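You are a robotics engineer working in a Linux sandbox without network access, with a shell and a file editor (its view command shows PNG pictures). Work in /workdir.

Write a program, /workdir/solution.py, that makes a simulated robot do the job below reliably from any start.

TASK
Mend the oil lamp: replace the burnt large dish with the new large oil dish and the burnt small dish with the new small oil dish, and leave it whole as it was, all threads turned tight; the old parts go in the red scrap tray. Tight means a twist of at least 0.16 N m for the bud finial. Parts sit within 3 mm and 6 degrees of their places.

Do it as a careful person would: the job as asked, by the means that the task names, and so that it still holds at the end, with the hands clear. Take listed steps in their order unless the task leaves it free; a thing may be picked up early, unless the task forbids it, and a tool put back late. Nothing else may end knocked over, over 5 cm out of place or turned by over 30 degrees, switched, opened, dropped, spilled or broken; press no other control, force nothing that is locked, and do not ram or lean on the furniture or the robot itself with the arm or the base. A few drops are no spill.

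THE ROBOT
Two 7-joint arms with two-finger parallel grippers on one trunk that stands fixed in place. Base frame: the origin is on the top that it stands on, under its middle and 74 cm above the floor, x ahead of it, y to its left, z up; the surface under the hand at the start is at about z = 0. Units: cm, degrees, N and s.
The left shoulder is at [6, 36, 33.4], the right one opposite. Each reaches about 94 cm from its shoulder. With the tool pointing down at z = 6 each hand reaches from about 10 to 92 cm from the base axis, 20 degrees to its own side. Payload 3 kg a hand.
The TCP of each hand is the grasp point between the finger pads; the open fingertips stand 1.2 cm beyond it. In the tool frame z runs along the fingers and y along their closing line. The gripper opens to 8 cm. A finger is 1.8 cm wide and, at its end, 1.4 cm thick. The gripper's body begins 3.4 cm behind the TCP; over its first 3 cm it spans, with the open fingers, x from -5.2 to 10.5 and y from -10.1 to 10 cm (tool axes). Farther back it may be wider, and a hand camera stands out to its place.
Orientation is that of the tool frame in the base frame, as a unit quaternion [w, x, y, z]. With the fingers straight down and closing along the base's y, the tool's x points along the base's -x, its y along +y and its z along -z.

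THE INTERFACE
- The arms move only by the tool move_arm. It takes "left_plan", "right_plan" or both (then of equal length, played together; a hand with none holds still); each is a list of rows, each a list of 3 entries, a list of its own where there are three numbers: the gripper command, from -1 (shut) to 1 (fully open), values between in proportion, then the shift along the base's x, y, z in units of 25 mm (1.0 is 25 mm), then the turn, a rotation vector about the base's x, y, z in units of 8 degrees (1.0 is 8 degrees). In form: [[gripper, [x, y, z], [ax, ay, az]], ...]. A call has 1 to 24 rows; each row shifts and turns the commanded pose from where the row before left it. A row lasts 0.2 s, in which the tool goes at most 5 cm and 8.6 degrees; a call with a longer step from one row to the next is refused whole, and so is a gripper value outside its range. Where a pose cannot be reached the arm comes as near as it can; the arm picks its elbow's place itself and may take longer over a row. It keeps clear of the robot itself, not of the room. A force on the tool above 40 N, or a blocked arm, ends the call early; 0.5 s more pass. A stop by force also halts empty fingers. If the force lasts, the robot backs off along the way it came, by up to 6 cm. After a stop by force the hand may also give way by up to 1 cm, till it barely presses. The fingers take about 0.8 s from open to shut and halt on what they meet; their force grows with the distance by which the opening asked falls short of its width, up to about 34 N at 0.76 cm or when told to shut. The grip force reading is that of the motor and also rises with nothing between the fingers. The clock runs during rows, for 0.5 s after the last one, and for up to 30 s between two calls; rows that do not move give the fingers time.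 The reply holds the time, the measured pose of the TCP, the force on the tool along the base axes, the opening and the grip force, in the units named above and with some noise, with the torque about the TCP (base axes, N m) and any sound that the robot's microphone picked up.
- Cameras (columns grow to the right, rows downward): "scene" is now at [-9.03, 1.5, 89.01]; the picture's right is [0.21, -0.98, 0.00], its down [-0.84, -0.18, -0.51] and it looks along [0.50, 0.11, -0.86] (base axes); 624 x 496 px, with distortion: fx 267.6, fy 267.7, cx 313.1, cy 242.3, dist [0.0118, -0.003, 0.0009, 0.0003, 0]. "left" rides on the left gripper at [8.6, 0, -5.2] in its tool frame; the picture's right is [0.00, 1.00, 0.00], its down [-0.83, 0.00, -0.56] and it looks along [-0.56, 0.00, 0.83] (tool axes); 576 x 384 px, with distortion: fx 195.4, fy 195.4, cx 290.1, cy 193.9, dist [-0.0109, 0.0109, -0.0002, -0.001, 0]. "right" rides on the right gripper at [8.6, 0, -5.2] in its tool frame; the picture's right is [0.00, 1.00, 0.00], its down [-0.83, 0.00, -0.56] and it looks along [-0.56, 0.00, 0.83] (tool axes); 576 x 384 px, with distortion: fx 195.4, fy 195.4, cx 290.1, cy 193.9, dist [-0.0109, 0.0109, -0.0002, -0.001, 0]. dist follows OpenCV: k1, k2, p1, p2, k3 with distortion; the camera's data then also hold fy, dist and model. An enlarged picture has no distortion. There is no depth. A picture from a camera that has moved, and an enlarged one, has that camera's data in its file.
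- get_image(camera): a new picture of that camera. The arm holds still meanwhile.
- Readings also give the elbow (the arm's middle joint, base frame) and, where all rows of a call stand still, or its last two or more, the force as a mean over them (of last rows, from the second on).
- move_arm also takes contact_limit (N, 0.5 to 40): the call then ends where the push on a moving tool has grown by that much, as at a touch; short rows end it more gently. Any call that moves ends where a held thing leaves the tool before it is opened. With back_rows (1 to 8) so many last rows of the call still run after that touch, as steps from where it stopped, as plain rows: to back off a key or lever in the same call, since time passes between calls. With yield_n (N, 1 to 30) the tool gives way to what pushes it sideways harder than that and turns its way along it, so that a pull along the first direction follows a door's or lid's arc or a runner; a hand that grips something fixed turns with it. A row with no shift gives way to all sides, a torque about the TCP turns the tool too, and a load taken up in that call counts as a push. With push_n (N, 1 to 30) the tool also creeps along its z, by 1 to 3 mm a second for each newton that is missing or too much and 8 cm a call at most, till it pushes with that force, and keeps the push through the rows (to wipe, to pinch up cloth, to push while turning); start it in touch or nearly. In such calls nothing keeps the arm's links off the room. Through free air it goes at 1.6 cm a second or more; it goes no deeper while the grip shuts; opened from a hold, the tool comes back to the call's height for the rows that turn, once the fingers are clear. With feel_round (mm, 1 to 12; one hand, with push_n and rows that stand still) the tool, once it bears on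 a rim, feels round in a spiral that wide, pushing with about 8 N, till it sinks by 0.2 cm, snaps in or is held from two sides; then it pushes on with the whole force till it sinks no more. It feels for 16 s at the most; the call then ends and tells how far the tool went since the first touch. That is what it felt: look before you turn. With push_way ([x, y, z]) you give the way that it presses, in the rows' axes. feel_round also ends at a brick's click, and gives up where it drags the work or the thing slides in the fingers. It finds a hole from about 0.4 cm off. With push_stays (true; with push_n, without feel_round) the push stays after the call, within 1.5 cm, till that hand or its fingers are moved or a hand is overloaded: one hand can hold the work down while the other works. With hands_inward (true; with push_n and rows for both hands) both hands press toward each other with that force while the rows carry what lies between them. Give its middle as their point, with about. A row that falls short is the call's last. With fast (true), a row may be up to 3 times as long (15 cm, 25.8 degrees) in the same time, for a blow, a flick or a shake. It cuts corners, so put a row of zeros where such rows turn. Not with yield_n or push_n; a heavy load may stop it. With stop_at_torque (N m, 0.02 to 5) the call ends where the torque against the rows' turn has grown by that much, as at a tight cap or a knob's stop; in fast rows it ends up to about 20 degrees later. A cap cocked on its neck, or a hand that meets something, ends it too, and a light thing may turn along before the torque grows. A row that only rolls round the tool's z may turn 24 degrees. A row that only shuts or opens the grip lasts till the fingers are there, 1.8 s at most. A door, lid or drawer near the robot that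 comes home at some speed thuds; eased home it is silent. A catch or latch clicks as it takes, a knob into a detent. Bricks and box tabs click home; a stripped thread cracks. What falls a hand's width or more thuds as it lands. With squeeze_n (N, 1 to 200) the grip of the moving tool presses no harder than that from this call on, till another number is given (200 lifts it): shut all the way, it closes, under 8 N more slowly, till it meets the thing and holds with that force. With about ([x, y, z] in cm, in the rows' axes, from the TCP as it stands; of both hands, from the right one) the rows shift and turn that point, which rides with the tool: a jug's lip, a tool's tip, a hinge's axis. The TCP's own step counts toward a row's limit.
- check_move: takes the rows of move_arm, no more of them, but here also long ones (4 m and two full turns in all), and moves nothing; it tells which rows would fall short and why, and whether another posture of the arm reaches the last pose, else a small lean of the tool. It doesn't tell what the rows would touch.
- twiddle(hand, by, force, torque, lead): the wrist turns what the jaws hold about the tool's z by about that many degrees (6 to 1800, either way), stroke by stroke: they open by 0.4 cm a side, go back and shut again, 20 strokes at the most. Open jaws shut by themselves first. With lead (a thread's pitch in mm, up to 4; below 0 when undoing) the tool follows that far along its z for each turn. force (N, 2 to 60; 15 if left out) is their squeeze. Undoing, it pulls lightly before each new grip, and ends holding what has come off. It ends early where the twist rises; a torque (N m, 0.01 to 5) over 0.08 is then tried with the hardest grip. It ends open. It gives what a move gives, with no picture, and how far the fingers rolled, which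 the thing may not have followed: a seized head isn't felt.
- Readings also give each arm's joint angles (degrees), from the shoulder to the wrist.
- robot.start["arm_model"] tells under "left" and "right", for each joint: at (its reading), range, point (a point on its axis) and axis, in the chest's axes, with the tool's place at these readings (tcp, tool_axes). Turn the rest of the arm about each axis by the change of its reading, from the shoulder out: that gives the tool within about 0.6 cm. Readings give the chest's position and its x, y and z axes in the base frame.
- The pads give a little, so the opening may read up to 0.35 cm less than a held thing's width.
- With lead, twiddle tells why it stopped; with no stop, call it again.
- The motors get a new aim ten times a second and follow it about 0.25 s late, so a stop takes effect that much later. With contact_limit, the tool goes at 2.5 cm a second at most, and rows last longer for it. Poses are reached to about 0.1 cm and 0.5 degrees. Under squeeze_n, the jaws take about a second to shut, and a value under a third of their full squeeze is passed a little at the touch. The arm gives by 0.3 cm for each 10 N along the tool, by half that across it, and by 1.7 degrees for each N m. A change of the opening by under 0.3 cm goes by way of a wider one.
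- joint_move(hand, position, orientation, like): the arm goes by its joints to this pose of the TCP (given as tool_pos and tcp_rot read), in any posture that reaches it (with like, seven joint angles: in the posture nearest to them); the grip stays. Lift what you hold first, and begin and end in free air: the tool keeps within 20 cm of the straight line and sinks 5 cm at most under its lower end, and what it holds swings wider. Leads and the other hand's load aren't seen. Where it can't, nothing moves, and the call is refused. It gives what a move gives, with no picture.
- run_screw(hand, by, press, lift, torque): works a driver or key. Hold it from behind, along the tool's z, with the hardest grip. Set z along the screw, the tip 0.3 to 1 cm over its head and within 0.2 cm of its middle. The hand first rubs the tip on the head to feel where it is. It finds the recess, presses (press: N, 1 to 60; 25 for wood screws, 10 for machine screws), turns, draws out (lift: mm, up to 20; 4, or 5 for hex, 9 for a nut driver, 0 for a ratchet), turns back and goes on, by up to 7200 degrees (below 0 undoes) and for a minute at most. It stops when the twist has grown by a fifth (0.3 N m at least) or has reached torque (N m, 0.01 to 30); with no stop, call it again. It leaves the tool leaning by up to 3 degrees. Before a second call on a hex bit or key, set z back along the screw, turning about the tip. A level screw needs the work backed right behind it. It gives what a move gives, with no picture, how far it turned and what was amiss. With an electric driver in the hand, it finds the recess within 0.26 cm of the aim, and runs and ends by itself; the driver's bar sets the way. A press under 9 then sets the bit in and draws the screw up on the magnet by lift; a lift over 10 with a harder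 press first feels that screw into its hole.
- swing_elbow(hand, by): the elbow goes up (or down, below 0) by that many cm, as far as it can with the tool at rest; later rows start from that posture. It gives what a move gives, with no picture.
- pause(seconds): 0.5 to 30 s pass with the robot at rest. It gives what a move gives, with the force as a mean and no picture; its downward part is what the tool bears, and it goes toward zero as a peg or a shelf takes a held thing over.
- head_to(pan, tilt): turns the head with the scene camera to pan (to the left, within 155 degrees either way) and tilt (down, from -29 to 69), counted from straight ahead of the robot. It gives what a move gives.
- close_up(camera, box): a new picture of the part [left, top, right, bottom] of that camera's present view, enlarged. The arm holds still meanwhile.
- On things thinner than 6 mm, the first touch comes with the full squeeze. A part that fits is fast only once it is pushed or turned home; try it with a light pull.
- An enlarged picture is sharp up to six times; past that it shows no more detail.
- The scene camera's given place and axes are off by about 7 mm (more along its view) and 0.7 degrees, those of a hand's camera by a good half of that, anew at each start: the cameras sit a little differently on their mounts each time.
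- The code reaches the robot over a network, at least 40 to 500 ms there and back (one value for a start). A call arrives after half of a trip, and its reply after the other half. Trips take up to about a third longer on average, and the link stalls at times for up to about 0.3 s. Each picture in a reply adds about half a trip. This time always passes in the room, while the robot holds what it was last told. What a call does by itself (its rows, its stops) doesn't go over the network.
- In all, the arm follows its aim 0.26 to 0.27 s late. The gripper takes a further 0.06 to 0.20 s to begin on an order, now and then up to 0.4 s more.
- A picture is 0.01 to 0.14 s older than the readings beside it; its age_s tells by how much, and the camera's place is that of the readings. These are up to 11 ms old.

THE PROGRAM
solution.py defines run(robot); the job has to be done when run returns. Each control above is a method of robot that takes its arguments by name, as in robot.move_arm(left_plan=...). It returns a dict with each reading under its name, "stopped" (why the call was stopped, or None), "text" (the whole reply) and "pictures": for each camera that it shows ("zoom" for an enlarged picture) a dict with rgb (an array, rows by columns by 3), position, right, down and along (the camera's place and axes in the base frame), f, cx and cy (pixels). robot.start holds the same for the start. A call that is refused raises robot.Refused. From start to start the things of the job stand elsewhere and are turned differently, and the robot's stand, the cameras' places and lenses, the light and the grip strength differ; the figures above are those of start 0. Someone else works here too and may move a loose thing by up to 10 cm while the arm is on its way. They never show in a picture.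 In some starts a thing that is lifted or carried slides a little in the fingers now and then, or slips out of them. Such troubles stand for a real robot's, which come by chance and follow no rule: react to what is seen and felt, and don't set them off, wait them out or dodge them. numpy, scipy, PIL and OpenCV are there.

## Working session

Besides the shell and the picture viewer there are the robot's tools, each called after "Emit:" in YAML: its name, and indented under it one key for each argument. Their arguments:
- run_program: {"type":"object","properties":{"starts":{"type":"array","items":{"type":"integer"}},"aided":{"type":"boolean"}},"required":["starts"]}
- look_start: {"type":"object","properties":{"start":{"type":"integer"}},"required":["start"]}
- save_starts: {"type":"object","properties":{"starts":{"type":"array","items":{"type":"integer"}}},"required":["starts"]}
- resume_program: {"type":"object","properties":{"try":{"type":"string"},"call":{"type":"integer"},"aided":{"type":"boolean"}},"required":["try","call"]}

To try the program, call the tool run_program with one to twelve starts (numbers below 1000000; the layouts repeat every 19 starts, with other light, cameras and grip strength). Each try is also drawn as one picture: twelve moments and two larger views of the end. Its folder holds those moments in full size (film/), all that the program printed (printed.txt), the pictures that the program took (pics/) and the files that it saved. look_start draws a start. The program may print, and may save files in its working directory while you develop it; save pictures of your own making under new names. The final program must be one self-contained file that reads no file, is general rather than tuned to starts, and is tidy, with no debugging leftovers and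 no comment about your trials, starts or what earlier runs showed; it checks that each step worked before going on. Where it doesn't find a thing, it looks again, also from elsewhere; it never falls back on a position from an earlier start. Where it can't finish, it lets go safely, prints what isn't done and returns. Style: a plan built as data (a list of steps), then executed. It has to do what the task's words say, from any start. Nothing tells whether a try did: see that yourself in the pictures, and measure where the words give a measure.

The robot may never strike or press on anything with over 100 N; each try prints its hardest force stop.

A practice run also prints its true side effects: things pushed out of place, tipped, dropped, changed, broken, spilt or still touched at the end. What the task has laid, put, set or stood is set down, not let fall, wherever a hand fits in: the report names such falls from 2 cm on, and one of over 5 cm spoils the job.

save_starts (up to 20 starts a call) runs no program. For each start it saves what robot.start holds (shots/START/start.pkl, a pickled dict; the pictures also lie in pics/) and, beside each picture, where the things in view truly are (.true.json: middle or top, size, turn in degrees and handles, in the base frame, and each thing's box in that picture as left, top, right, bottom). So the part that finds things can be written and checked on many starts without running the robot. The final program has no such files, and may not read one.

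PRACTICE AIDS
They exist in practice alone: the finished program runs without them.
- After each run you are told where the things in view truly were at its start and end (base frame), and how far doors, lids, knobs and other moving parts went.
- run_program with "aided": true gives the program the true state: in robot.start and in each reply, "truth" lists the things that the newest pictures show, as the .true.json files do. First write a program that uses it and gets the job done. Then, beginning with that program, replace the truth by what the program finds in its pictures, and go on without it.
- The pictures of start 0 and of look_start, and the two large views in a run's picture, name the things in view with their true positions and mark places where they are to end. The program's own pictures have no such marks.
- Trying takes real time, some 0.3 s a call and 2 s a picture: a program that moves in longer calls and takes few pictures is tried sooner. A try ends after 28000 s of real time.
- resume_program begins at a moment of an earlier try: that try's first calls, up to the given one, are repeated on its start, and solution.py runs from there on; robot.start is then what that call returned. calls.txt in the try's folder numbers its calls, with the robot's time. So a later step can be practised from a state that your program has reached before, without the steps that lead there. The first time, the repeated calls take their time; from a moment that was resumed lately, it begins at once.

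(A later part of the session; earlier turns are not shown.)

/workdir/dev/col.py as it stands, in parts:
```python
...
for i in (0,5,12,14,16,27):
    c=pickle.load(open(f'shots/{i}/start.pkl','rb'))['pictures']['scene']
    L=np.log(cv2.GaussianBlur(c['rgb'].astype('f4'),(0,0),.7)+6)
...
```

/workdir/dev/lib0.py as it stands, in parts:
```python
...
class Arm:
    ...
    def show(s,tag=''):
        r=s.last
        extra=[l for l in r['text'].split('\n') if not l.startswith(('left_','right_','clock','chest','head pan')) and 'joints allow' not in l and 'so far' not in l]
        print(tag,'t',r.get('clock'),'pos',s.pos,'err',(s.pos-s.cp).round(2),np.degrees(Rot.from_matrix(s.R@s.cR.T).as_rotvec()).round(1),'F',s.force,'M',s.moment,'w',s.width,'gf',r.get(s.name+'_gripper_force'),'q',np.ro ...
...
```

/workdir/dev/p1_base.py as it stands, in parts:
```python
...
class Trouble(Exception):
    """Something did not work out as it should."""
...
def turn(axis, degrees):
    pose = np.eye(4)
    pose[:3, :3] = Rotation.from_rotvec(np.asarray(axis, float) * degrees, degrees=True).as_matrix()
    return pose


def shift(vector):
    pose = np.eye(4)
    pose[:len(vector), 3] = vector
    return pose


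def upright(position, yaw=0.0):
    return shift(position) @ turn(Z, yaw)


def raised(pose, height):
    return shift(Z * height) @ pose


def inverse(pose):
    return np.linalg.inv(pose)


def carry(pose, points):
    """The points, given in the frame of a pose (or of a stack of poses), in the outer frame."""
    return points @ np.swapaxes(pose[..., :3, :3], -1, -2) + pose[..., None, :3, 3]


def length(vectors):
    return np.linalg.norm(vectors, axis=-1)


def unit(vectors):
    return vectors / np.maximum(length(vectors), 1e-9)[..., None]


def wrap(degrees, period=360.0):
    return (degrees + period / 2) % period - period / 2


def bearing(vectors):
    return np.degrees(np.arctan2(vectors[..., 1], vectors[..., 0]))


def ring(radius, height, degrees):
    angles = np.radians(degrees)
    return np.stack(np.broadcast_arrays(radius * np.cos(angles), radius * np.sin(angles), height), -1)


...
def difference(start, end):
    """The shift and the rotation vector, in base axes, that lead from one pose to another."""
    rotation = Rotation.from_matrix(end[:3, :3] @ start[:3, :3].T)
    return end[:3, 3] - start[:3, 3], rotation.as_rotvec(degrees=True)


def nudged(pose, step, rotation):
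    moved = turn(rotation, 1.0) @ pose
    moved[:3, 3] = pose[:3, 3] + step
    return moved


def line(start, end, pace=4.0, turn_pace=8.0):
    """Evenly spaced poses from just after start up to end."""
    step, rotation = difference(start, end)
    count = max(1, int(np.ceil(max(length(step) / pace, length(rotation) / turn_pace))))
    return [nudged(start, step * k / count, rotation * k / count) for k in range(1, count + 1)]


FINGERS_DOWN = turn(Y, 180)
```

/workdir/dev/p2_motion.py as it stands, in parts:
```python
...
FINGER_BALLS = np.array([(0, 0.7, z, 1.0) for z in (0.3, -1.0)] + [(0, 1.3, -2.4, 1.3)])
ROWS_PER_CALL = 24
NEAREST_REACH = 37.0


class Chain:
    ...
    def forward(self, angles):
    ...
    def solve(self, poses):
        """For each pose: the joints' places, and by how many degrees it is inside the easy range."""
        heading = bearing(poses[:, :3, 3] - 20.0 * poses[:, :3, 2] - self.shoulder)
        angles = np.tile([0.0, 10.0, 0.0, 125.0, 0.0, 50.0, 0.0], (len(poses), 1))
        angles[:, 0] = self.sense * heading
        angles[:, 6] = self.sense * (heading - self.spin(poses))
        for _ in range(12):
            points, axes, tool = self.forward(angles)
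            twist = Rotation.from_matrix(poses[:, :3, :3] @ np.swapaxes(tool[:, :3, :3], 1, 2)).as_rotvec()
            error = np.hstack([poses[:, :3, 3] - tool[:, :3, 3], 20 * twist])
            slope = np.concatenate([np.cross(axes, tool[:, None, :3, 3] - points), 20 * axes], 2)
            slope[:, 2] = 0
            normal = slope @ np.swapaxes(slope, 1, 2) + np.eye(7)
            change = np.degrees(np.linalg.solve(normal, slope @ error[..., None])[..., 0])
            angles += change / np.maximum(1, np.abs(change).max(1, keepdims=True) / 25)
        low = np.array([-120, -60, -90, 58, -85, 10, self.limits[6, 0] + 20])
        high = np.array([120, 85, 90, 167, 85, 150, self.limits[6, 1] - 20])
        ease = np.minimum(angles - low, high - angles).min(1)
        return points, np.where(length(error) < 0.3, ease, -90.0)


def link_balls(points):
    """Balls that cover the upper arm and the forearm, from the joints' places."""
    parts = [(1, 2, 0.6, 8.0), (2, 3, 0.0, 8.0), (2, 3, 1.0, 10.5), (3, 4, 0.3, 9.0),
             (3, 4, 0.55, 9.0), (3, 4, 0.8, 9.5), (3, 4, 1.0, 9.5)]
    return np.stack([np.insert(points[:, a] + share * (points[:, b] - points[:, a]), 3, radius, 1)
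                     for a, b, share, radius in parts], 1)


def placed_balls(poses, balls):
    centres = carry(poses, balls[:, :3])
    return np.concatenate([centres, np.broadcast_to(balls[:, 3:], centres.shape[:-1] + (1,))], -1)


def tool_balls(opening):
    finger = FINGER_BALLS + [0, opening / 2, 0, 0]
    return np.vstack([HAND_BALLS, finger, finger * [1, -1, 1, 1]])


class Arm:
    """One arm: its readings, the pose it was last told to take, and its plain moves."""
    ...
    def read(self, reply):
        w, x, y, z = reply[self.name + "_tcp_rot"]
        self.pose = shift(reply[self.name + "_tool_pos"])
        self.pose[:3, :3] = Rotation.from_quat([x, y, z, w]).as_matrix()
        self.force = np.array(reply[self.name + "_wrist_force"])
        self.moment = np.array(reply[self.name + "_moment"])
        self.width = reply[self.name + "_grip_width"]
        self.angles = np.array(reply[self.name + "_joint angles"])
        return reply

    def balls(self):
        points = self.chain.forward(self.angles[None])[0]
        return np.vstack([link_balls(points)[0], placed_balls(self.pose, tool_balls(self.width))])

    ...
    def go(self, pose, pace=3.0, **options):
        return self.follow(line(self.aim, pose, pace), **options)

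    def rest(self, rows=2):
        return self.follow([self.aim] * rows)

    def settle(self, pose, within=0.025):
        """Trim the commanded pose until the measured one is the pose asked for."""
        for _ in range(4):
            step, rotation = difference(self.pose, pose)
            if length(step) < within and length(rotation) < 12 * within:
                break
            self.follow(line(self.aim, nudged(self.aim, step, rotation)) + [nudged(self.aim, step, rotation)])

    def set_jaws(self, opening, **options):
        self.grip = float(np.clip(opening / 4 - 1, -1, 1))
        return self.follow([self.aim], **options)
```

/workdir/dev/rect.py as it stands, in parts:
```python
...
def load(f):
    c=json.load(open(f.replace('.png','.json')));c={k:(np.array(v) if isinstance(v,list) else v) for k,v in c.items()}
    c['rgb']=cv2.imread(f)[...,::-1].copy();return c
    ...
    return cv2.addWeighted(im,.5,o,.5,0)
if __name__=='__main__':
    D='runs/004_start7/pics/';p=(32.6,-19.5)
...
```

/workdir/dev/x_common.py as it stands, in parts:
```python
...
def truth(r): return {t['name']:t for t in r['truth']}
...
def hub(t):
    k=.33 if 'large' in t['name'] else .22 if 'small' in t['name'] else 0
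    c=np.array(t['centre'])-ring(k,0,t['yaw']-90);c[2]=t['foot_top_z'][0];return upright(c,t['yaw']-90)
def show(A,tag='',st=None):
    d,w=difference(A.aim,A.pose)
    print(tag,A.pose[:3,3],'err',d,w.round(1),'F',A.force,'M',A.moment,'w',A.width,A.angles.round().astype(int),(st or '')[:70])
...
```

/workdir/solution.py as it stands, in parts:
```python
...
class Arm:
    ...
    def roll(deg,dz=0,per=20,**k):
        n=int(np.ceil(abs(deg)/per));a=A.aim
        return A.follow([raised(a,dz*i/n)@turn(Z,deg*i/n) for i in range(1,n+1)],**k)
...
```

View /workdir/pics/m.png

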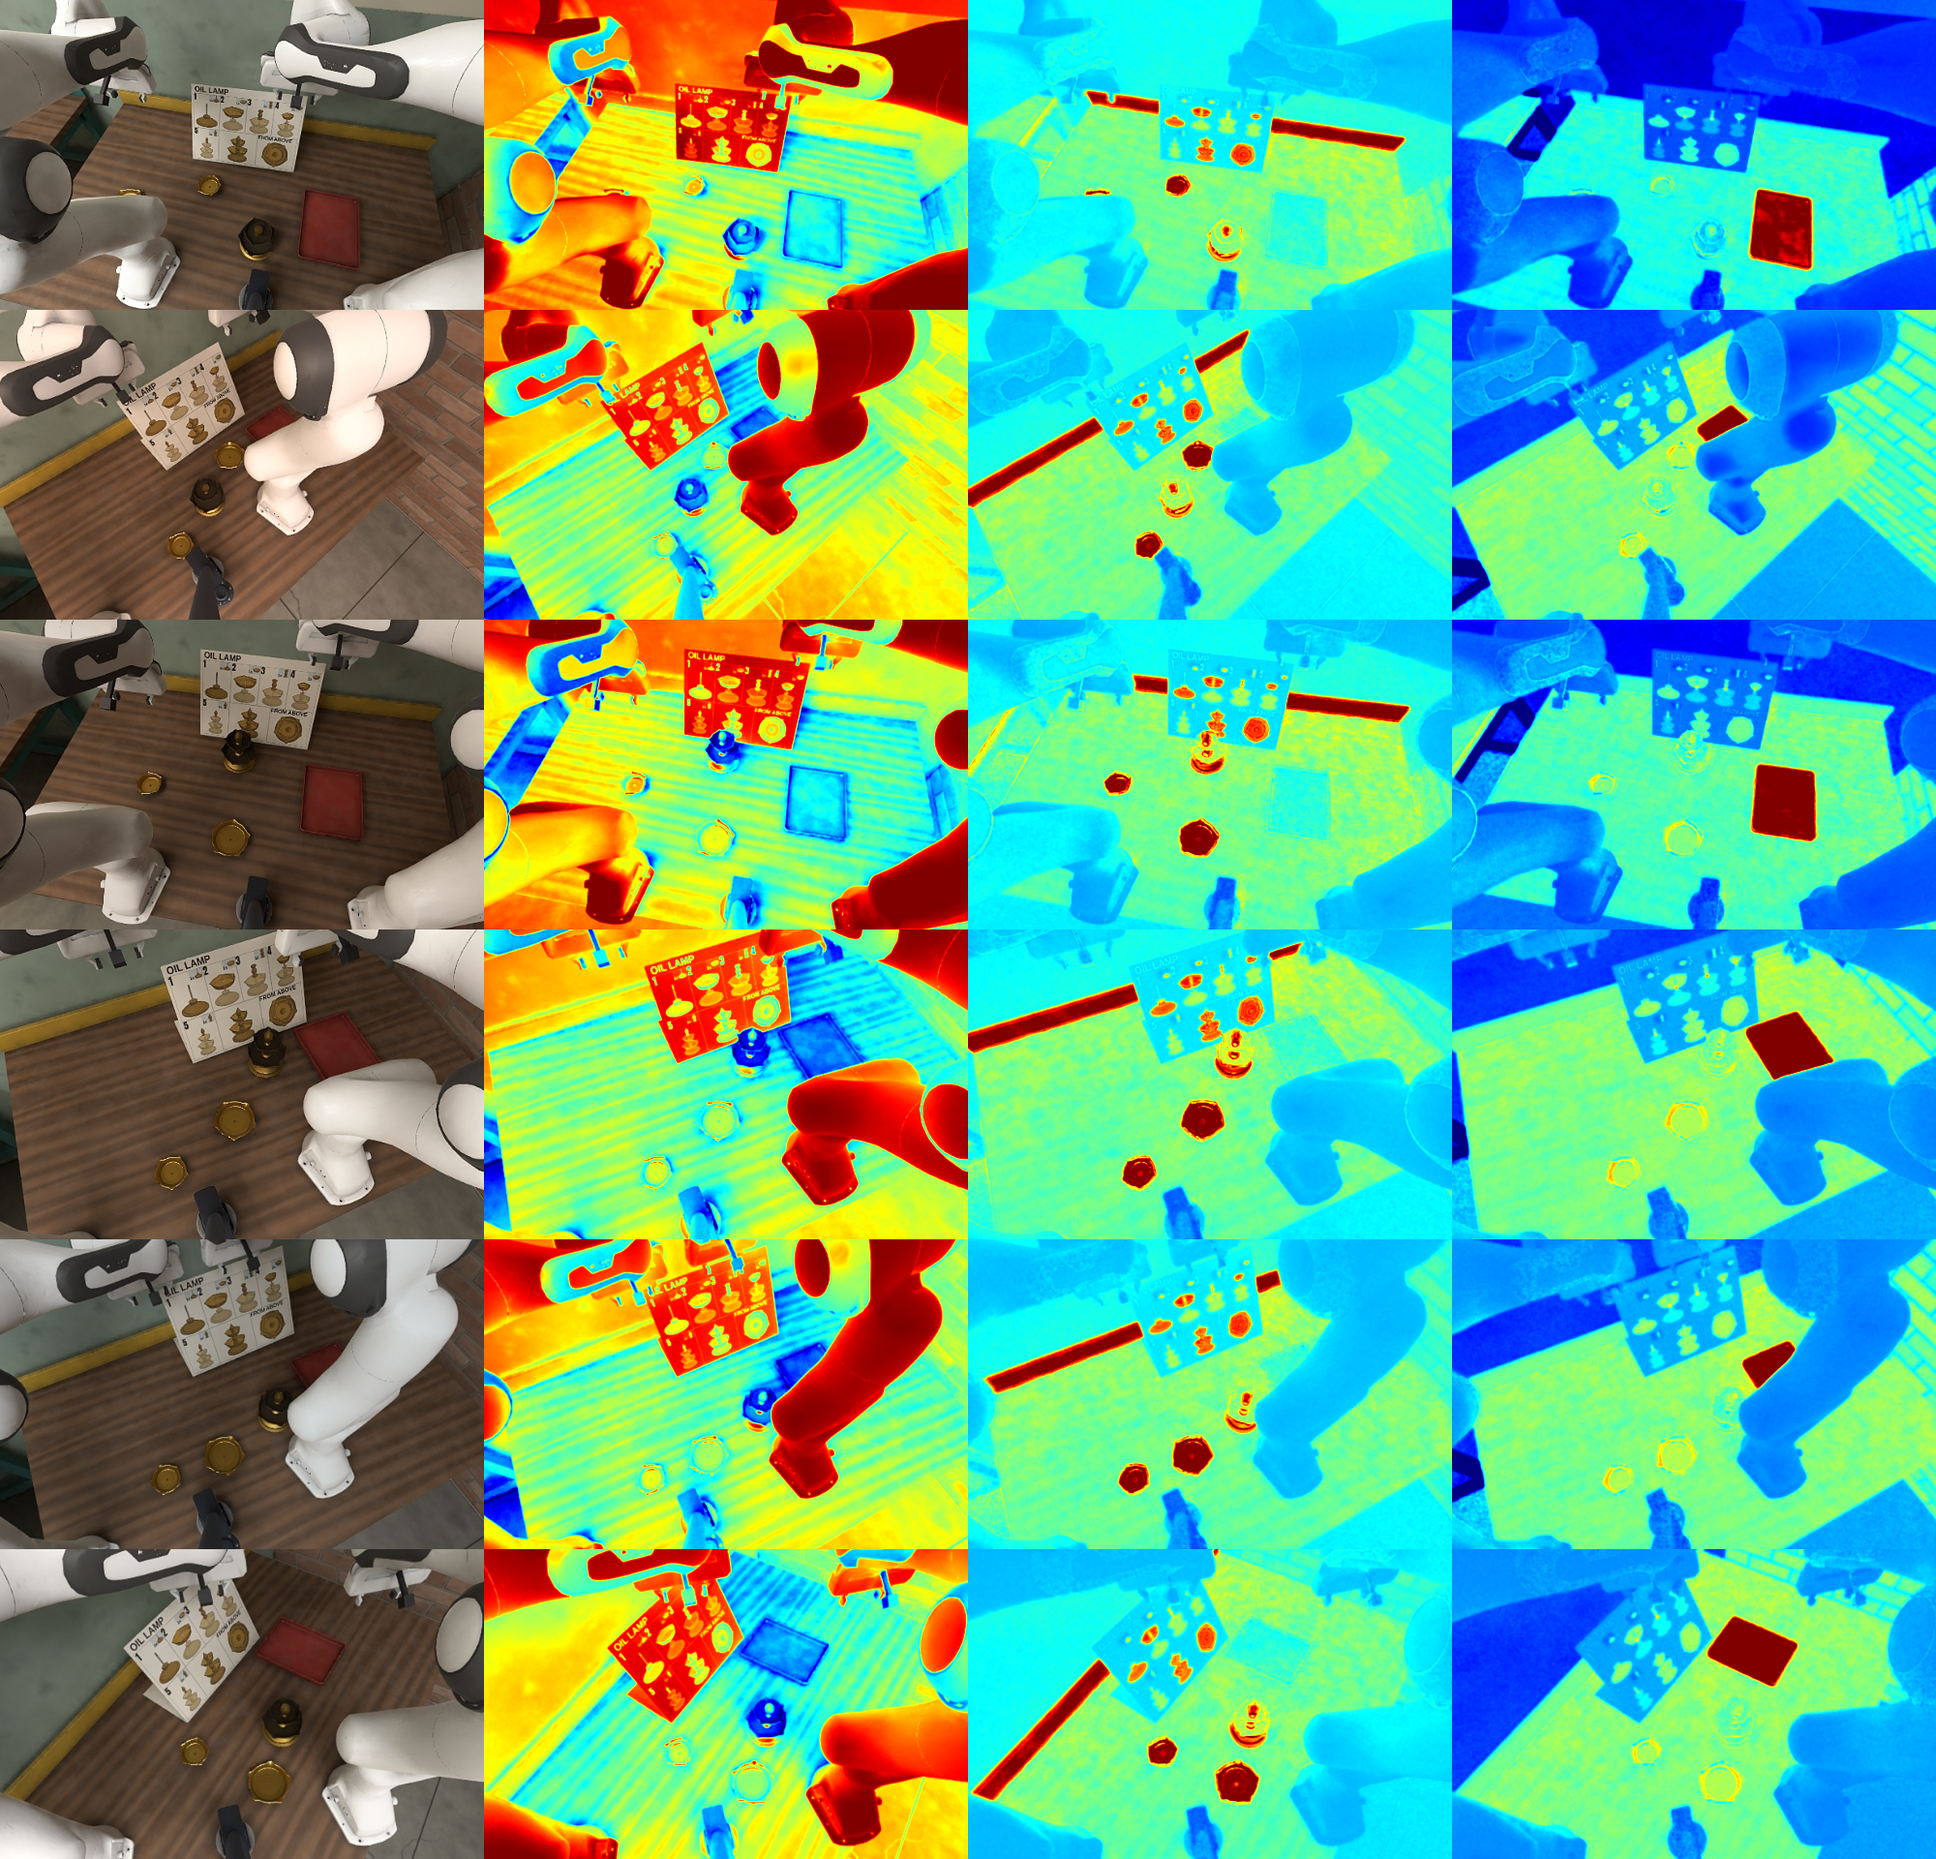

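```bash
cd /workdir; cat > dev/p3_coarse.py <<'E'

# ---------------------------------------------------------------- pictures

def camera_pose(data):
    pose = shift(data["position"])
    axes = np.array([data["right"], data["down"], data["along"]]).T
    pose[:3, :3] = Rotation.from_matrix(axes).as_matrix()
    return pose


def grid(*axes):
    return np.stack(np.meshgrid(*axes, indexing="ij"), -1).reshape(-1, len(axes)).astype(float)


def span(half, step):
    return np.arange(-round(half / step), round(half / step) + 1) * step


class Picture:
    """A picture with its camera. For a hand's camera, tool and opening tell where the hand was."""

    def __init__(self, data):
        self.rgb = np.asarray(data["rgb"], np.float32)
        self.camera = camera_pose(data)
        self.focal = np.array([data["f"], data.get("fy", data["f"])])
        self.centre = np.array([data["cx"], data["cy"]])
        self.distortion = data.get("dist")
        self.size = np.array(self.rgb.shape[1::-1])
        self.tool = None
        self.opening = None
        self.colours = {}

    def project(self, points, camera=None):
        camera = self.camera if camera is None else camera
        local = (points - camera[:3, 3]) @ camera[:3, :3]
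        flat = np.clip(local[..., :2] / np.maximum(local[..., 2:], 1e-3), -4, 4)
        if self.distortion is not None:
            square = (flat ** 2).sum(-1, keepdims=True)
            flat = flat * np.clip(1 + square * (self.distortion[0] + square * self.distortion[1]), 0.8, 1.3)
        return flat * self.focal + self.centre

    def shows(self, pixels, border=0):
        return np.all((pixels >= border) & (pixels <= self.size - 1 - border), -1)

    def sample(self, layer, pixels):
        index = np.clip(np.rint(pixels).astype(int), 0, self.size - 1)
        return layer[index[..., 1], index[..., 0]] * self.shows(pixels)

    def sort_colours(self, robot_balls):
        """Make a layer for each colour: 1 where it is, -1 where it is not, 0 behind the robot."""
        logs = np.log(cv2.GaussianBlur(self.rgb, (0, 0), 0.7) + 6)
        red, green, blue = np.moveaxis(logs, -1, 0)
        brown = (np.abs(red - green - 0.33) < 0.17) & (np.abs(green - blue - 0.32) < 0.2)
        table = self.project(grid(np.arange(0, 56, 0.5), np.arange(-70, 60, 0.5), [0]))
        columns, rows = np.rint(table[self.sample(brown, table)]).astype(int).T
        if len(rows) < 50:
            raise Trouble("the table is not in view")
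        red, green, blue = np.moveaxis(logs - np.median(logs[rows, columns], 0), -1, 0)
        yellowness, redness = green - blue, red - green
        pale = (redness < -0.13) & (yellowness < 0.1)
        brass = yellowness > 0.33
        glare = (self.rgb[..., :2].min(-1) > 235) & ndimage.binary_fill_holes(
            ndimage.binary_closing(brass, iterations=2))
        layers = {"brass": brass | glare,
                  "red": redness > 0.35,
                  "dark": (green < -0.3) & (redness < 0.35) & (yellowness > -0.12),
                  "paper": (green > 0.55) & (yellowness < 0.05) & (redness > -0.42),
                  "wood": (np.abs(redness) < 0.13) & (np.abs(yellowness) < 0.2) & (green > -0.55)}
        layers["lamp"] = layers["brass"] | layers["dark"]
        robot = np.zeros(green.shape, np.uint8)
        around = unit(grid(*[[-1, -0.4, 0.4, 1]] * 3))
        for *centre, radius in robot_balls:
            if (centre - self.camera[:3, 3]) @ self.camera[:3, 2] > radius:
                hull = cv2.convexHull(self.project(centre + radius * around).astype(np.int32))
                cv2.fillConvexPoly(robot, hull, 1)
        seen = ~((robot > 0) & pale & ~glare)
        self.colours = {name: (2.0 * layer - 1) * seen for name, layer in layers.items()}
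        return self

    def colour_at(self, name, points):
        return self.sample(self.colours[name], self.project(points))


# ---------------------------------------------------------------- finding things by colour

# A pattern is a list of (points, colour, weight); a weight below 0 asks for any other colour.
ROUND = np.arange(0, 360, 30.0)


def frame_points(half_x, half_y, height):
    along = np.linspace(-0.85, 0.85, 5)
    return np.vstack([grid(along * half_x, [-half_y, half_y], [height]),
                      grid([-half_x, half_x], along * half_y, [height])])


def dish_pattern(radius, colour):
    inside = np.vstack([ring(radius - 0.9, 1.6, ROUND), ring(radius / 2, 1.0, ROUND[::2])])
    return [(inside, colour, 0.55), (ring(radius + 1.4, 1.4, ROUND), colour, -0.3),
            (ring(radius + 2.5, 0.0, ROUND), "paper", -0.15)]


def leaflet_pattern():
    slope = np.hypot(LEAFLET_HALF_DEPTH, LEAFLET_HEIGHT) / 2
    face = shift([-LEAFLET_HALF_DEPTH / 2, 0, LEAFLET_HEIGHT / 2]) @ turn(
        Y, -np.degrees(np.arctan2(LEAFLET_HEIGHT, LEAFLET_HALF_DEPTH)))
    front = grid([-LEAFLET_HALF_DEPTH - 1.5], np.linspace(-18, 18, 7), [0])
    return [(carry(face, frame_points(slope - 1.2, LEAFLET_HALF_WIDTH - 1.2, 0)), "paper", 0.55),
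            (carry(face, frame_points(slope + 1.2, LEAFLET_HALF_WIDTH + 1.2, 0)), "paper", -0.3),
            (front, "wood", 0.15)]


def tray_pattern():
    return [(frame_points(*(TRAY_HALF - 1.0), 1.5), "red", 0.6),
            (frame_points(*(TRAY_HALF + 1.2), 1.5), "red", -0.4)]


def lamp_pattern():
    dishes = np.vstack([ring(5.0, 6.2, ROUND), ring(3.3, 12.0, ROUND)])
    return [(dishes, "dark", 0.4), (ring(5.3, 0.5, ROUND), "lamp", 0.25),
            (ring(0.4, 14.0, ROUND[::3]), "brass", 0.15), (ring(9.0, 4.0, ROUND), "lamp", -0.2)]


def match(picture, pattern, places):
    """How well a pattern fits at each of the places (x, y, yaw), from -1 to 1."""
    scores = np.zeros(len(places))
    for yaw in np.unique(places[:, 2]):
        chosen = places[:, 2] == yaw
        origins = places[chosen] * [1, 1, 0]
        for points, colour, weight in pattern:
            where = origins[:, None] + carry(turn(Z, yaw), points)
            scores[chosen] += weight * picture.colour_at(colour, where).mean(1)
    return scores


def spot_pattern(picture, pattern, yaws=(0,), allowed=None):
    """The best fit of a pattern anywhere on the table, as (score, pose)."""
    step = 1.0 if len(yaws) == 1 else 2.0
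    places = grid(np.arange(-10, 85, step), np.arange(-90, 80, step), yaws)
    if allowed is not None:
        places = places[allowed(places * [1, 1, 0])]
    places = places[match(picture, pattern, places).argmax()] + grid(
        span(3, 0.4), span(3, 0.4), [0] if len(yaws) == 1 else span(8, 1))
    scores = match(picture, pattern, places)
    x, y, yaw = places[scores >= scores.max() - 0.02].mean(0)
    return scores.max(), upright([x, y, 0], yaw)


def spot_wall(picture):
    """The yellow strip along the back wall: (the way to it, its distance, its right end), or None."""
    points = grid(np.arange(0, 120, 1.0), np.arange(-120, 120, 1.0), [0])
    points = points[picture.colour_at("brass", points) > 0]
    most, found = 120, None
    for way in ring(1.0, 0.0, np.arange(-75.0, 75.5)):
        counts = np.convolve(np.histogram(points @ way, np.arange(35, 130))[0], np.ones(6), "valid")
        if counts.max() > most:
            most, distance = counts.max(), 35.0 + counts.argmax()
            strip = points[np.abs(points @ way - distance - 3) < 3]
            found = way, distance, np.percentile(strip @ np.cross(way, Z), 99)
    return found

E
cat > dev/t_coarse.py <<'E'
import pickle,json,time
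exec(open('dev/p1_base.py').read());exec(open('dev/p2_motion.py').read())
LEAFLET_HALF_WIDTH, LEAFLET_HALF_DEPTH, LEAFLET_HEIGHT = 21.0, 9.65, 26.5
TRAY_HALF=np.array([10.,13.])
exec(open('dev/p3_coarse.py').read());exec(open('dev/x_common.py').read())
for i in range(38):
    class R: start=pickle.load(open(f'shots/{i}/start.pkl','rb'))
    T={t['name']:t for t in json.load(open(f'shots/{i}/pics/000_scene.true.json'))['things']}
    balls=np.vstack([Arm(R,n).balls() for n in ('left','right')]+[[(6,s*36,z,r) for s in (1,-1) for z,r in ((5,10),(18,9),(33,13))]])
    t0=time.time()
    p=Picture(R.start['pictures']['scene']).sort_colours(balls)
    w=spot_wall(p);o=f'{i} wall {bearing(w[0]):.0f} {w[1]} {w[2]:.0f} |'
    for n,pat,yaws in (('oil lamp foot',lamp_pattern(),[0]),('large oil dish',dish_pattern(5.9,'brass'),[0]),('small oil dish',dish_pattern(4.2,'brass'),[0]),('scrap',tray_pattern(),np.arange(0,180,10)),('leaflet',leaflet_pattern(),bearing(w[0])+span(30,5))):
        s,P=spot_pattern(p,pat,yaws)
        if n in T:
            c=T[n].get('centre',T[n].get('top'));o+=f' {n[:5]} {s:.2f} {length(P[:2,3]-c[:2]):.1f}'
            if len(yaws)>1:o+=f" {wrap(bearing(P[:,0])-T[n]['yaw']+(90 if n=='leaflet' else 0),180):.0f}"
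        else: o+=f' {n[:5]} {s:.2f} ?{P[:2,3]}'
    print(o,f'{time.time()-t0:.1f}s')
E
python3 dev/t_coarse.py
```

```text
0 wall 1 72.0 63 | oil l 0.89 0.8 large 0.63 119.6 small 1.00 0.9 scrap 1.00 1.1 -0 leafl 0.81 1.4 0 0.9s
1 wall 45 60.0 105 | oil l 0.90 1.2 large 1.00 0.7 small 1.00 0.7 scrap 1.00 1.7 -0 leafl 0.76 2.2 1 0.8s
2 wall 45 60.0 105 | oil l 0.90 1.8 large 1.00 1.5 small 1.00 1.4 scrap 1.00 2.4 -0 leafl 0.87 2.2 1 0.8s
3 wall -1 86.0 85 | oil l 0.90 1.5 large 1.00 1.7 small 1.00 2.1 scrap 0.98 2.7 -2 leafl 0.77 2.0 -2 0.8s
4 wall 45 57.0 107 | oil l 0.90 0.8 large 1.00 0.6 small 1.00 0.8 scrap 0.92 0.3 0 leafl 0.84 2.3 1 0.7s
5 wall -1 70.0 95 | oil l 0.93 2.3 large 0.96 2.3 small 1.00 1.7 scrap 0.45 ?[ 25.03 -53.72] leafl 0.77 2.5 3 0.7s
6 wall 44 57.0 106 | oil l 0.89 0.9 large 1.00 0.4 small 1.00 0.7 scrap 1.00 1.4 -1 leafl 0.79 1.6 -2 0.7s
7 wall 0 76.0 80 | oil l 0.97 1.3 large 1.00 1.9 small 1.00 1.9 scrap 0.72 1.2 -1 leafl 0.77 1.4 2 0.7s
8 wall 46 58.0 107 | oil l 0.93 1.6 large 1.00 0.9 small 1.00 0.6 scrap 1.00 1.4 0 leafl 0.85 1.3 0 0.7s
9 wall -1 81.0 87 | oil l 0.90 2.0 large 1.00 2.2 small 1.00 2.3 scrap 0.75 2.1 -5 leafl 0.72 1.5 -2 0.7s
10 wall 0 79.0 77 | oil l 0.93 0.7 large 1.00 0.6 small 1.00 0.4 scrap 0.91 1.1 -1 leafl 0.77 1.3 2 0.8s
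11 wall -2 83.0 67 | oil l 0.93 2.2 large 1.00 1.9 small 1.00 1.7 scrap 1.00 2.5 -0 leafl 0.73 1.8 -0 0.8s
12 wall 2 84.0 65 | oil l 0.87 1.0 large 1.00 1.4 small 1.00 1.2 scrap 1.00 1.2 0 leafl 0.70 0.9 0 0.8s
13 wall 45 57.0 106 | oil l 0.93 0.9 large 1.00 1.4 small 1.00 1.0 scrap 1.00 1.0 0 leafl 0.84 1.7 2 0.7s
14 wall -2 78.0 75 | oil l 0.77 1.3 large 1.00 0.4 small 1.00 1.0 scrap 0.68 1.0 4 leafl 0.57 1.6 -2 0.7s
15 wall 0 80.0 77 | oil l 0.87 1.3 large 1.00 1.0 small 1.00 1.7 scrap 0.70 1.4 -0 leafl 0.86 1.0 2 0.7s
16 wall -1 67.0 72 | oil l 0.71 2.1 large 1.00 2.0 small 1.00 1.4 scrap 0.45 ?[ 23.6 -53. ] leafl 0.78 3.1 0 0.7s
17 wall 1 73.0 70 | oil l 1.00 0.9 large 1.00 1.0 small 1.00 1.4 scrap 0.63 2.0 3 leafl 0.73 2.0 2 0.7s
18 wall 0 73.0 99 | oil l 0.90 0.6 large 1.00 0.7 small 1.00 1.1 scrap 0.53 1.1 -6 leafl 0.85 0.4 3 0.6s
19 wall 0 73.0 58 | oil l 0.97 2.0 large 0.64 87.4 small 1.00 2.2 scrap 1.00 2.2 -1 leafl 0.80 2.6 -1 0.6s
20 wall 45 57.0 106 | oil l 0.93 0.2 large 1.00 0.6 small 1.00 0.6 scrap 1.00 0.6 -0 leafl 0.80 2.4 0 0.6s
21 wall 44 59.0 106 | oil l 0.90 0.1 large 1.00 0.7 small 1.00 0.7 scrap 1.00 1.2 -1 leafl 0.76 1.8 -1 0.6s
22 wall -2 82.0 14 | oil l 0.90 1.1 large 1.00 1.8 small 1.00 1.7 scrap 0.96 1.5 0 leafl 0.67 0.1 3 0.6s
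23 wall 47 61.0 60 | oil l 0.90 2.8 large 1.00 3.0 small 1.00 2.8 scrap 1.00 3.4 -0 leafl 0.69 3.1 -0 0.6s
24 wall 0 70.0 96 | oil l 0.93 0.9 large 0.96 1.9 small 1.00 0.7 scrap 0.50 1.9 2 leafl 0.76 2.4 2 0.6s
25 wall 45 57.0 57 | oil l 0.87 1.8 large 1.00 2.2 small 1.00 2.1 scrap 1.00 2.5 -0 leafl 0.70 0.5 -1 0.6s
26 wall -1 77.0 83 | oil l 0.97 0.7 large 1.00 1.2 small 1.00 1.4 scrap 0.75 1.7 -4 leafl 0.81 1.6 -2 0.7s
27 wall 45 57.0 106 | oil l 0.90 1.9 large 1.00 1.9 small 1.00 1.7 scrap 1.00 2.3 0 leafl 0.76 1.1 2 0.7s
28 wall -1 78.0 26 | oil l 0.90 0.8 large 1.00 0.9 small 1.00 0.6 scrap 0.75 1.8 -3 leafl 0.74 2.2 1 0.6s
29 wall -2 75.0 36 | oil l 0.97 1.2 large 1.00 0.7 small 1.00 0.6 scrap 0.88 1.8 2 leafl 0.72 1.4 2 0.7s
30 wall 0 84.0 94 | oil l 0.90 1.9 large 1.00 1.5 small 1.00 1.7 scrap 1.00 1.9 -1 leafl 0.83 2.2 -2 0.7s
31 wall 2 82.0 66 | oil l 0.87 0.9 large 1.00 0.6 small 1.00 0.7 scrap 1.00 0.9 1 leafl 0.67 1.1 0 0.7s
32 wall 44 58.0 105 | oil l 0.90 0.3 large 1.00 1.1 small 1.00 0.8 scrap 1.00 1.3 -0 leafl 0.90 1.9 2 0.7s
33 wall 0 78.0 66 | oil l 0.87 1.3 large 1.00 1.2 small 1.00 1.7 scrap 0.68 2.2 4 leafl 0.64 2.7 2 0.7s
34 wall -1 79.0 92 | oil l 0.88 0.8 large 1.00 0.4 small 1.00 1.0 scrap 0.62 1.2 -6 leafl 0.87 0.4 0 0.7s
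35 wall 0 67.0 78 | oil l 0.72 2.3 large 1.00 2.0 small 1.00 2.1 scrap 0.45 ?[ 24.4 -54. ] leafl 0.71 3.1 3 0.7s
36 wall 0 76.0 81 | oil l 0.97 1.9 large 1.00 1.5 small 1.00 0.9 scrap 0.57 3.0 6 leafl 0.90 1.3 0 0.7s
37 wall 0 71.0 97 | oil l 0.87 0.8 large 1.00 0.8 small 1.00 0.8 scrap 0.60 1.0 -1 leafl 0.85 0.6 3 0.7s
```

```bash
cd /workdir; cat > dev/p1b_shapes.py <<'E'

# ---------------------------------------------------------------- the things

@dataclass(frozen=True)
class Shape:
    """A turned part. Its section is a closed line of (radius, height) points."""
    section: tuple
    bulk: tuple                 # upright cylinders (radius, height) that hold it
    grip: tuple = None          # where the TCP goes, as (radius, height)
    opening: float = 0.0        # of the jaws, to go round it
    thickness: float = 0.0      # between the shut jaws
    rim: float = 0.0            # a dish's radius between the spouts
    spout: float = 0.0          # how far the spouts stand out


def dish_shape(rim, spout):
    section = ((0.35, 0), (rim - 1.0, 0), (rim - 0.15, 1.75), (rim, 1.88), (rim - 0.12, 2.0),
               (rim - 0.3, 1.88), (rim - 1.1, 0.3), (0.35, 0.3))
    return Shape(section, ((rim + spout, 2.0),), (rim - 0.17, 2.0), 1.4, 0.37, rim, spout)


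LARGE_DISH = dish_shape(5.9, 0.66)
SMALL_DISH = dish_shape(4.25, 0.45)
FOOT = Shape(((0, 0), (6, 0), (6, 0.4), (1.7, 2.5), (1.7, 4.4), (0.3, 4.4), (0.3, 11.4), (0, 11.4)),
             ((6.0, 2.5), (2.0, 4.4), (0.4, 11.4)))
STEM = Shape(((0.35, 0), (1.5, 0), (1.5, 5.6), (0.35, 5.6)), ((1.5, 5.6),), (0, 3.6), 4.5, 2.78)
FINIAL = Shape(((0, 0), (1.25, 0), (1.25, 3.6), (0, 5.8)), ((1.3, 5.8),), (0, 3.2), 4.0, 2.46)

WALL_SLOPE = 23.0
SPOUT_SPACING = 72.0
ROD_TOP = 11.4
THREAD_PITCH = 0.1
TRAY_HALF, TRAY_FLOOR, TRAY_HEIGHT = np.array([10.0, 13.0]), 0.4, 2.2
LEAFLET_HALF_WIDTH, LEAFLET_HALF_DEPTH, LEAFLET_HEIGHT = 21.0, 9.65, 26.5


@dataclass(eq=False)
class Part:
    name: str
    shape: Shape
    seat: float                 # its height on the lamp
    colour: str
    place: str                  # "lamp", "table", "tray" or "hand"
    pose: np.ndarray = None


def lamp_parts():
    return [Part("foot", FOOT, 0.0, "brass", "lamp"),
            Part("burnt large dish", LARGE_DISH, 4.4, "dark", "lamp"),
            Part("stem", STEM, 4.7, "brass", "lamp"),
            Part("burnt small dish", SMALL_DISH, 10.3, "dark", "lamp"),
            Part("finial", FINIAL, 10.6, "brass", "lamp"),
            Part("new large dish", LARGE_DISH, 4.4, "brass", "table"),
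            Part("new small dish", SMALL_DISH, 10.3, "brass", "table")]


def grips(shape):
    """The tool's poses in a part's frame, in families whose members differ only by a turn of the part.

    A dish is pinched by its wall between two spouts, with the camera on one side or the other.
    """
    radius, height = shape.grip
    if not shape.rim:
        return [np.array([upright([0, 0, height], spin) @ FINGERS_DOWN for spin in range(0, 360, 20)])]
    pinch = shift([radius, 0, height]) @ turn(Y, WALL_SLOPE)
    return [np.array([turn(Z, (k + 0.5) * SPOUT_SPACING) @ pinch @ turn(Z, side) @ FINGERS_DOWN for k in range(5)])
            for side in (90, -90)]

E
python3 - <<'E'
s=open('dev/p2_motion.py').read()
a=s.index('def link_balls');b=s.index('def placed_balls')
s=s[:a]+'''def link_balls(points, axes):
    """Balls that cover an arm from the shoulder to the wrist, from its joints' places and axes."""
    return np.stack([np.insert(points[:, a] + share * (points[:, b] - points[:, a]) + side * axes[:, hinge] + lift * Z,
                               3, radius, 1)
                     for a, b, share, hinge, offset, lift, radius in LINK_BALLS for side in {offset, -offset}], 1)


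'''+s[b:]
s=s.replace('ROWS_PER_CALL = 24\nNEAREST_REACH = 37.0\n','''# From joint, to joint, share of the way, hinge, offset to both sides along the hinge, lift, radius.
LINK_BALLS = [(1, 2, 0.0, 1, 7.3, 0, 5.8), (1, 2, 0.0, 1, 4.0, -7, 5.8), (1, 2, 0.2, 1, 5.0, 0, 6.0),
              (1, 2, 0.45, 1, 0, 0, 7.0), (1, 2, 0.75, 1, 0, 0, 7.5), (2, 3, 1.0, 3, 5.5, 0, 6.5),
              (3, 4, 0.3, 3, 0, 0, 9.0), (3, 4, 0.55, 5, 0, 0, 8.5), (3, 4, 0.8, 5, 5.0, 0, 6.0),
              (3, 4, 1.0, 5, 6.0, 0, 6.5)]
ROWS_PER_CALL = 24
''')
s=s.replace("return points, np.where(length","return link_balls(points, axes), np.where(length").replace("For each pose: the joints' places, and","For each pose: the balls that cover the arm, and")
s=s.replace('''        points = self.chain.forward(self.angles[None])[0]
        return np.vstack([link_balls(points)[0], placed''','''        points, axes, _ = self.chain.forward(self.angles[None])
        return np.vstack([link_balls(points, axes)[0], placed''')
s=s.replace('''self.force = np.array(reply[self.name + "_wrist_force"])''','''self.force = np.array(reply.get(self.name + "_mean force", reply[self.name + "_wrist_force"]))''')
open('dev/p2_motion.py','w').write(s)
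E
cat > dev/p2b_room.py <<'E'

# ---------------------------------------------------------------- keeping clear

def outside_cylinder(points, radius, height):
    over = np.stack([length(points[..., :2]) - radius, np.abs(points[..., 2] - height / 2) - height / 2], -1)
    return length(np.maximum(over, 0)) + np.minimum(over.max(-1), 0)


def outside_rod(points, start, end, radius):
    start, way = np.array(start, float), np.subtract(end, start)
    share = np.clip((points - start) @ way / (way @ way), 0, 1)
    return length(points - start - share[..., None] * way) - radius


def gap_between(balls, others):
    """For each stack of balls, the smallest gap to any of the other balls."""
    centres, other_centres = balls[..., :3], others[:, :3]
    squares = (centres ** 2).sum(-1)[..., None] + (other_centres ** 2).sum(-1) - 2 * centres @ other_centres.T
    return (np.sqrt(np.maximum(squares, 0)) - balls[..., 3:] - others[:, 3]).min((-1, -2))


def load_balls(shape, hold):
    radius, height = shape.bulk[0]
    if shape.rim:
        centres = np.vstack([ring(radius - 1.3, 1.2, np.arange(0, 360, 18)), ring(radius / 3, 1.2, ROUND[::2])])
        return placed_balls(hold, np.insert(centres, 3, 1.2, 1))
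    return placed_balls(hold, np.array([(0, 0, z, radius) for z in (radius, height / 2)]))


class Room:
    """What is known to stand round the arms, and how well poses and ways keep clear of it."""

    def __init__(self, arms, parts):
        self.arms, self.parts = arms, parts
        self.walls = []
        self.leaflet = None
        self.tray = None

    def other(self, arm):
        return next(each for each in self.arms if each is not arm)

    def clearance(self, balls, ignored=()):
        """For each stack of balls, the room that is left beyond a safe margin."""
        points = balls[..., :3]
        gaps = [outside_rod(points, (0, 0, 0), (0, 0, 12), 6.5), outside_rod(points, (0, 0, 12), (-13, 0, 88), 5.5)]
        gaps += [distance - 3.0 - points @ way for way, distance in self.walls]
        for arm in self.arms:
            around = points - arm.chain.shoulder * [1, 1, 0]
            gaps += [outside_cylinder(around, *size) for size in ((10.5, 4), (8.5, 14), (6.7, 39))]
        if self.leaflet is not None:
            x, y, z = np.moveaxis(carry(inverse(self.leaflet), points), -1, 0)
            across, up = unit(np.array([LEAFLET_HEIGHT, LEAFLET_HALF_DEPTH]))
            faces = np.maximum((np.abs(x) - LEAFLET_HALF_DEPTH) * across + z * up, z - LEAFLET_HEIGHT)
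            gaps.append(np.maximum(faces, np.abs(y) - LEAFLET_HALF_WIDTH) - 2.0)
        if self.tray is not None:
            local = carry(inverse(self.tray), points)
            from_rim = (np.abs(local[..., :2]) - TRAY_HALF + 0.15).max(-1)
            gaps.append(np.hypot(from_rim, np.maximum(local[..., 2] - TRAY_HEIGHT + 0.2, 0)) - 0.7)
        for part in self.parts:
            if part.pose is not None and part.place != "hand" and part not in ignored:
                local = carry(inverse(part.pose), points)
                gaps += [outside_cylinder(local, *size) - 0.8 for size in part.shape.bulk]
        return (np.min(gaps, 0) - balls[..., 3]).min(-1)

    def comfort(self, arm, poses, opening=None, ignored=(), idle=None, loaded=False):
        """For each tool pose a mark up to 3: below 0 it is out of reach or too near to something."""
        poses = np.asarray(poses)
        links, ease = arm.chain.solve(poses)
        balls = tool_balls(arm.width if opening is None else opening)
        if loaded:
            balls = np.vstack([balls, load_balls(arm.load.shape, arm.hold)])
        balls = np.concatenate([placed_balls(poses, balls), links[:, 7:] + [0, 0, 0, 1.5]], 1)
        idle = self.other(arm).balls() if idle is None else idle
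        return np.min([self.clearance(balls, ignored), gap_between(balls, idle) - 1.0, ease / 6], 0).clip(None, 3)

    def route(self, arm, goal):
        """The lowest clear way to a pose: straight up, across, and straight down."""
        best_mark, best = -0.5, None
        lowest = max(arm.aim[2, 3], goal[2, 3])
        allowance = np.minimum(self.comfort(arm, [arm.aim, goal], loaded=arm.load is not None) - 1.0, 0)
        for height in [lowest] + [z for z in (13, 17, 21, 26, 32, 38, 45) if z > lowest + 1]:
            for bow in (0.0, 1.0, 2.0):
                legs = travel(arm.chain, arm.aim, goal, height, bow)
                marks = self.comfort(arm, legs, loaded=arm.load is not None)
                ends = np.exp(-np.arange(len(legs)) / 4)
                mark = (marks - np.minimum(allowance[0] * ends, allowance[1] * ends[::-1])).min()
                if mark > 0.7:
                    return legs
                if mark > best_mark + 0.1:
                    best_mark, best = mark, legs
        return best


def travel(chain, start, goal, height, bow):
    """Poses from start to goal by way of a height. The way bows out round the shoulder by bow."""
    first, last = raised(start, height - start[2, 3]), raised(goal, height - goal[2, 3])
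    spin, last_spin = chain.spin(start), chain.spin(goal)
    plain = first @ turn(Z, spin)
    step, rotation = difference(plain, last @ turn(Z, last_spin))
    count = int(max(length(step) * (1 + 0.25 * bow) / 4.2, (length(rotation) + abs(last_spin - spin)) / 8.2)) + 1
    out = (first[:3, 3] - chain.shoulder) * [1, 1, 0]
    across = []
    for share in np.arange(1, count + 1) / count:
        here = out + share * step
        arc = unit(here) * ((1 - share) * length(out) + share * length(out + step))
        across.append(nudged(plain, share * step + bow * (arc - here), share * rotation)
                      @ turn(Z, -spin - share * (last_spin - spin)))
    legs = [first] + across + [goal]
    return [pose for a, b in zip([start] + legs, legs) for pose in line(a, b, 4.8, 8.5)]

E
cat > dev/p5_job.py <<'E'

# ---------------------------------------------------------------- the job

class Job:
    def __init__(self, robot):
        self.robot = robot
        self.arms = [Arm(robot, "left"), Arm(robot, "right")]
        self.eyes = {arm: Eye(robot, arm) for arm in self.arms}
        self.parts = {part.name: part for part in lamp_parts()}
        self.foot = self.parts["foot"]
        self.room = Room(self.arms, list(self.parts.values()))
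        self.spouts = None
        self.spots = None
        self.scene_error = np.zeros(3)

    # ------------------------------------------------------------ getting about

    def stack(self):
        return [part for part in self.room.parts if part.place == "lamp"]

    def travel_to(self, arm, goal):
        way = self.room.route(arm, goal)
        if way is None:
            raise Trouble(f"no clear way for the {arm.name} hand")
        stopped = arm.follow(way + [goal])
        if stopped:
            raise Trouble(f"the {arm.name} hand was stopped on its way: {stopped}")

    def resting_pose(self, idle, places):
        """Where an arm is out of the way while the other works at these places, and its balls there."""
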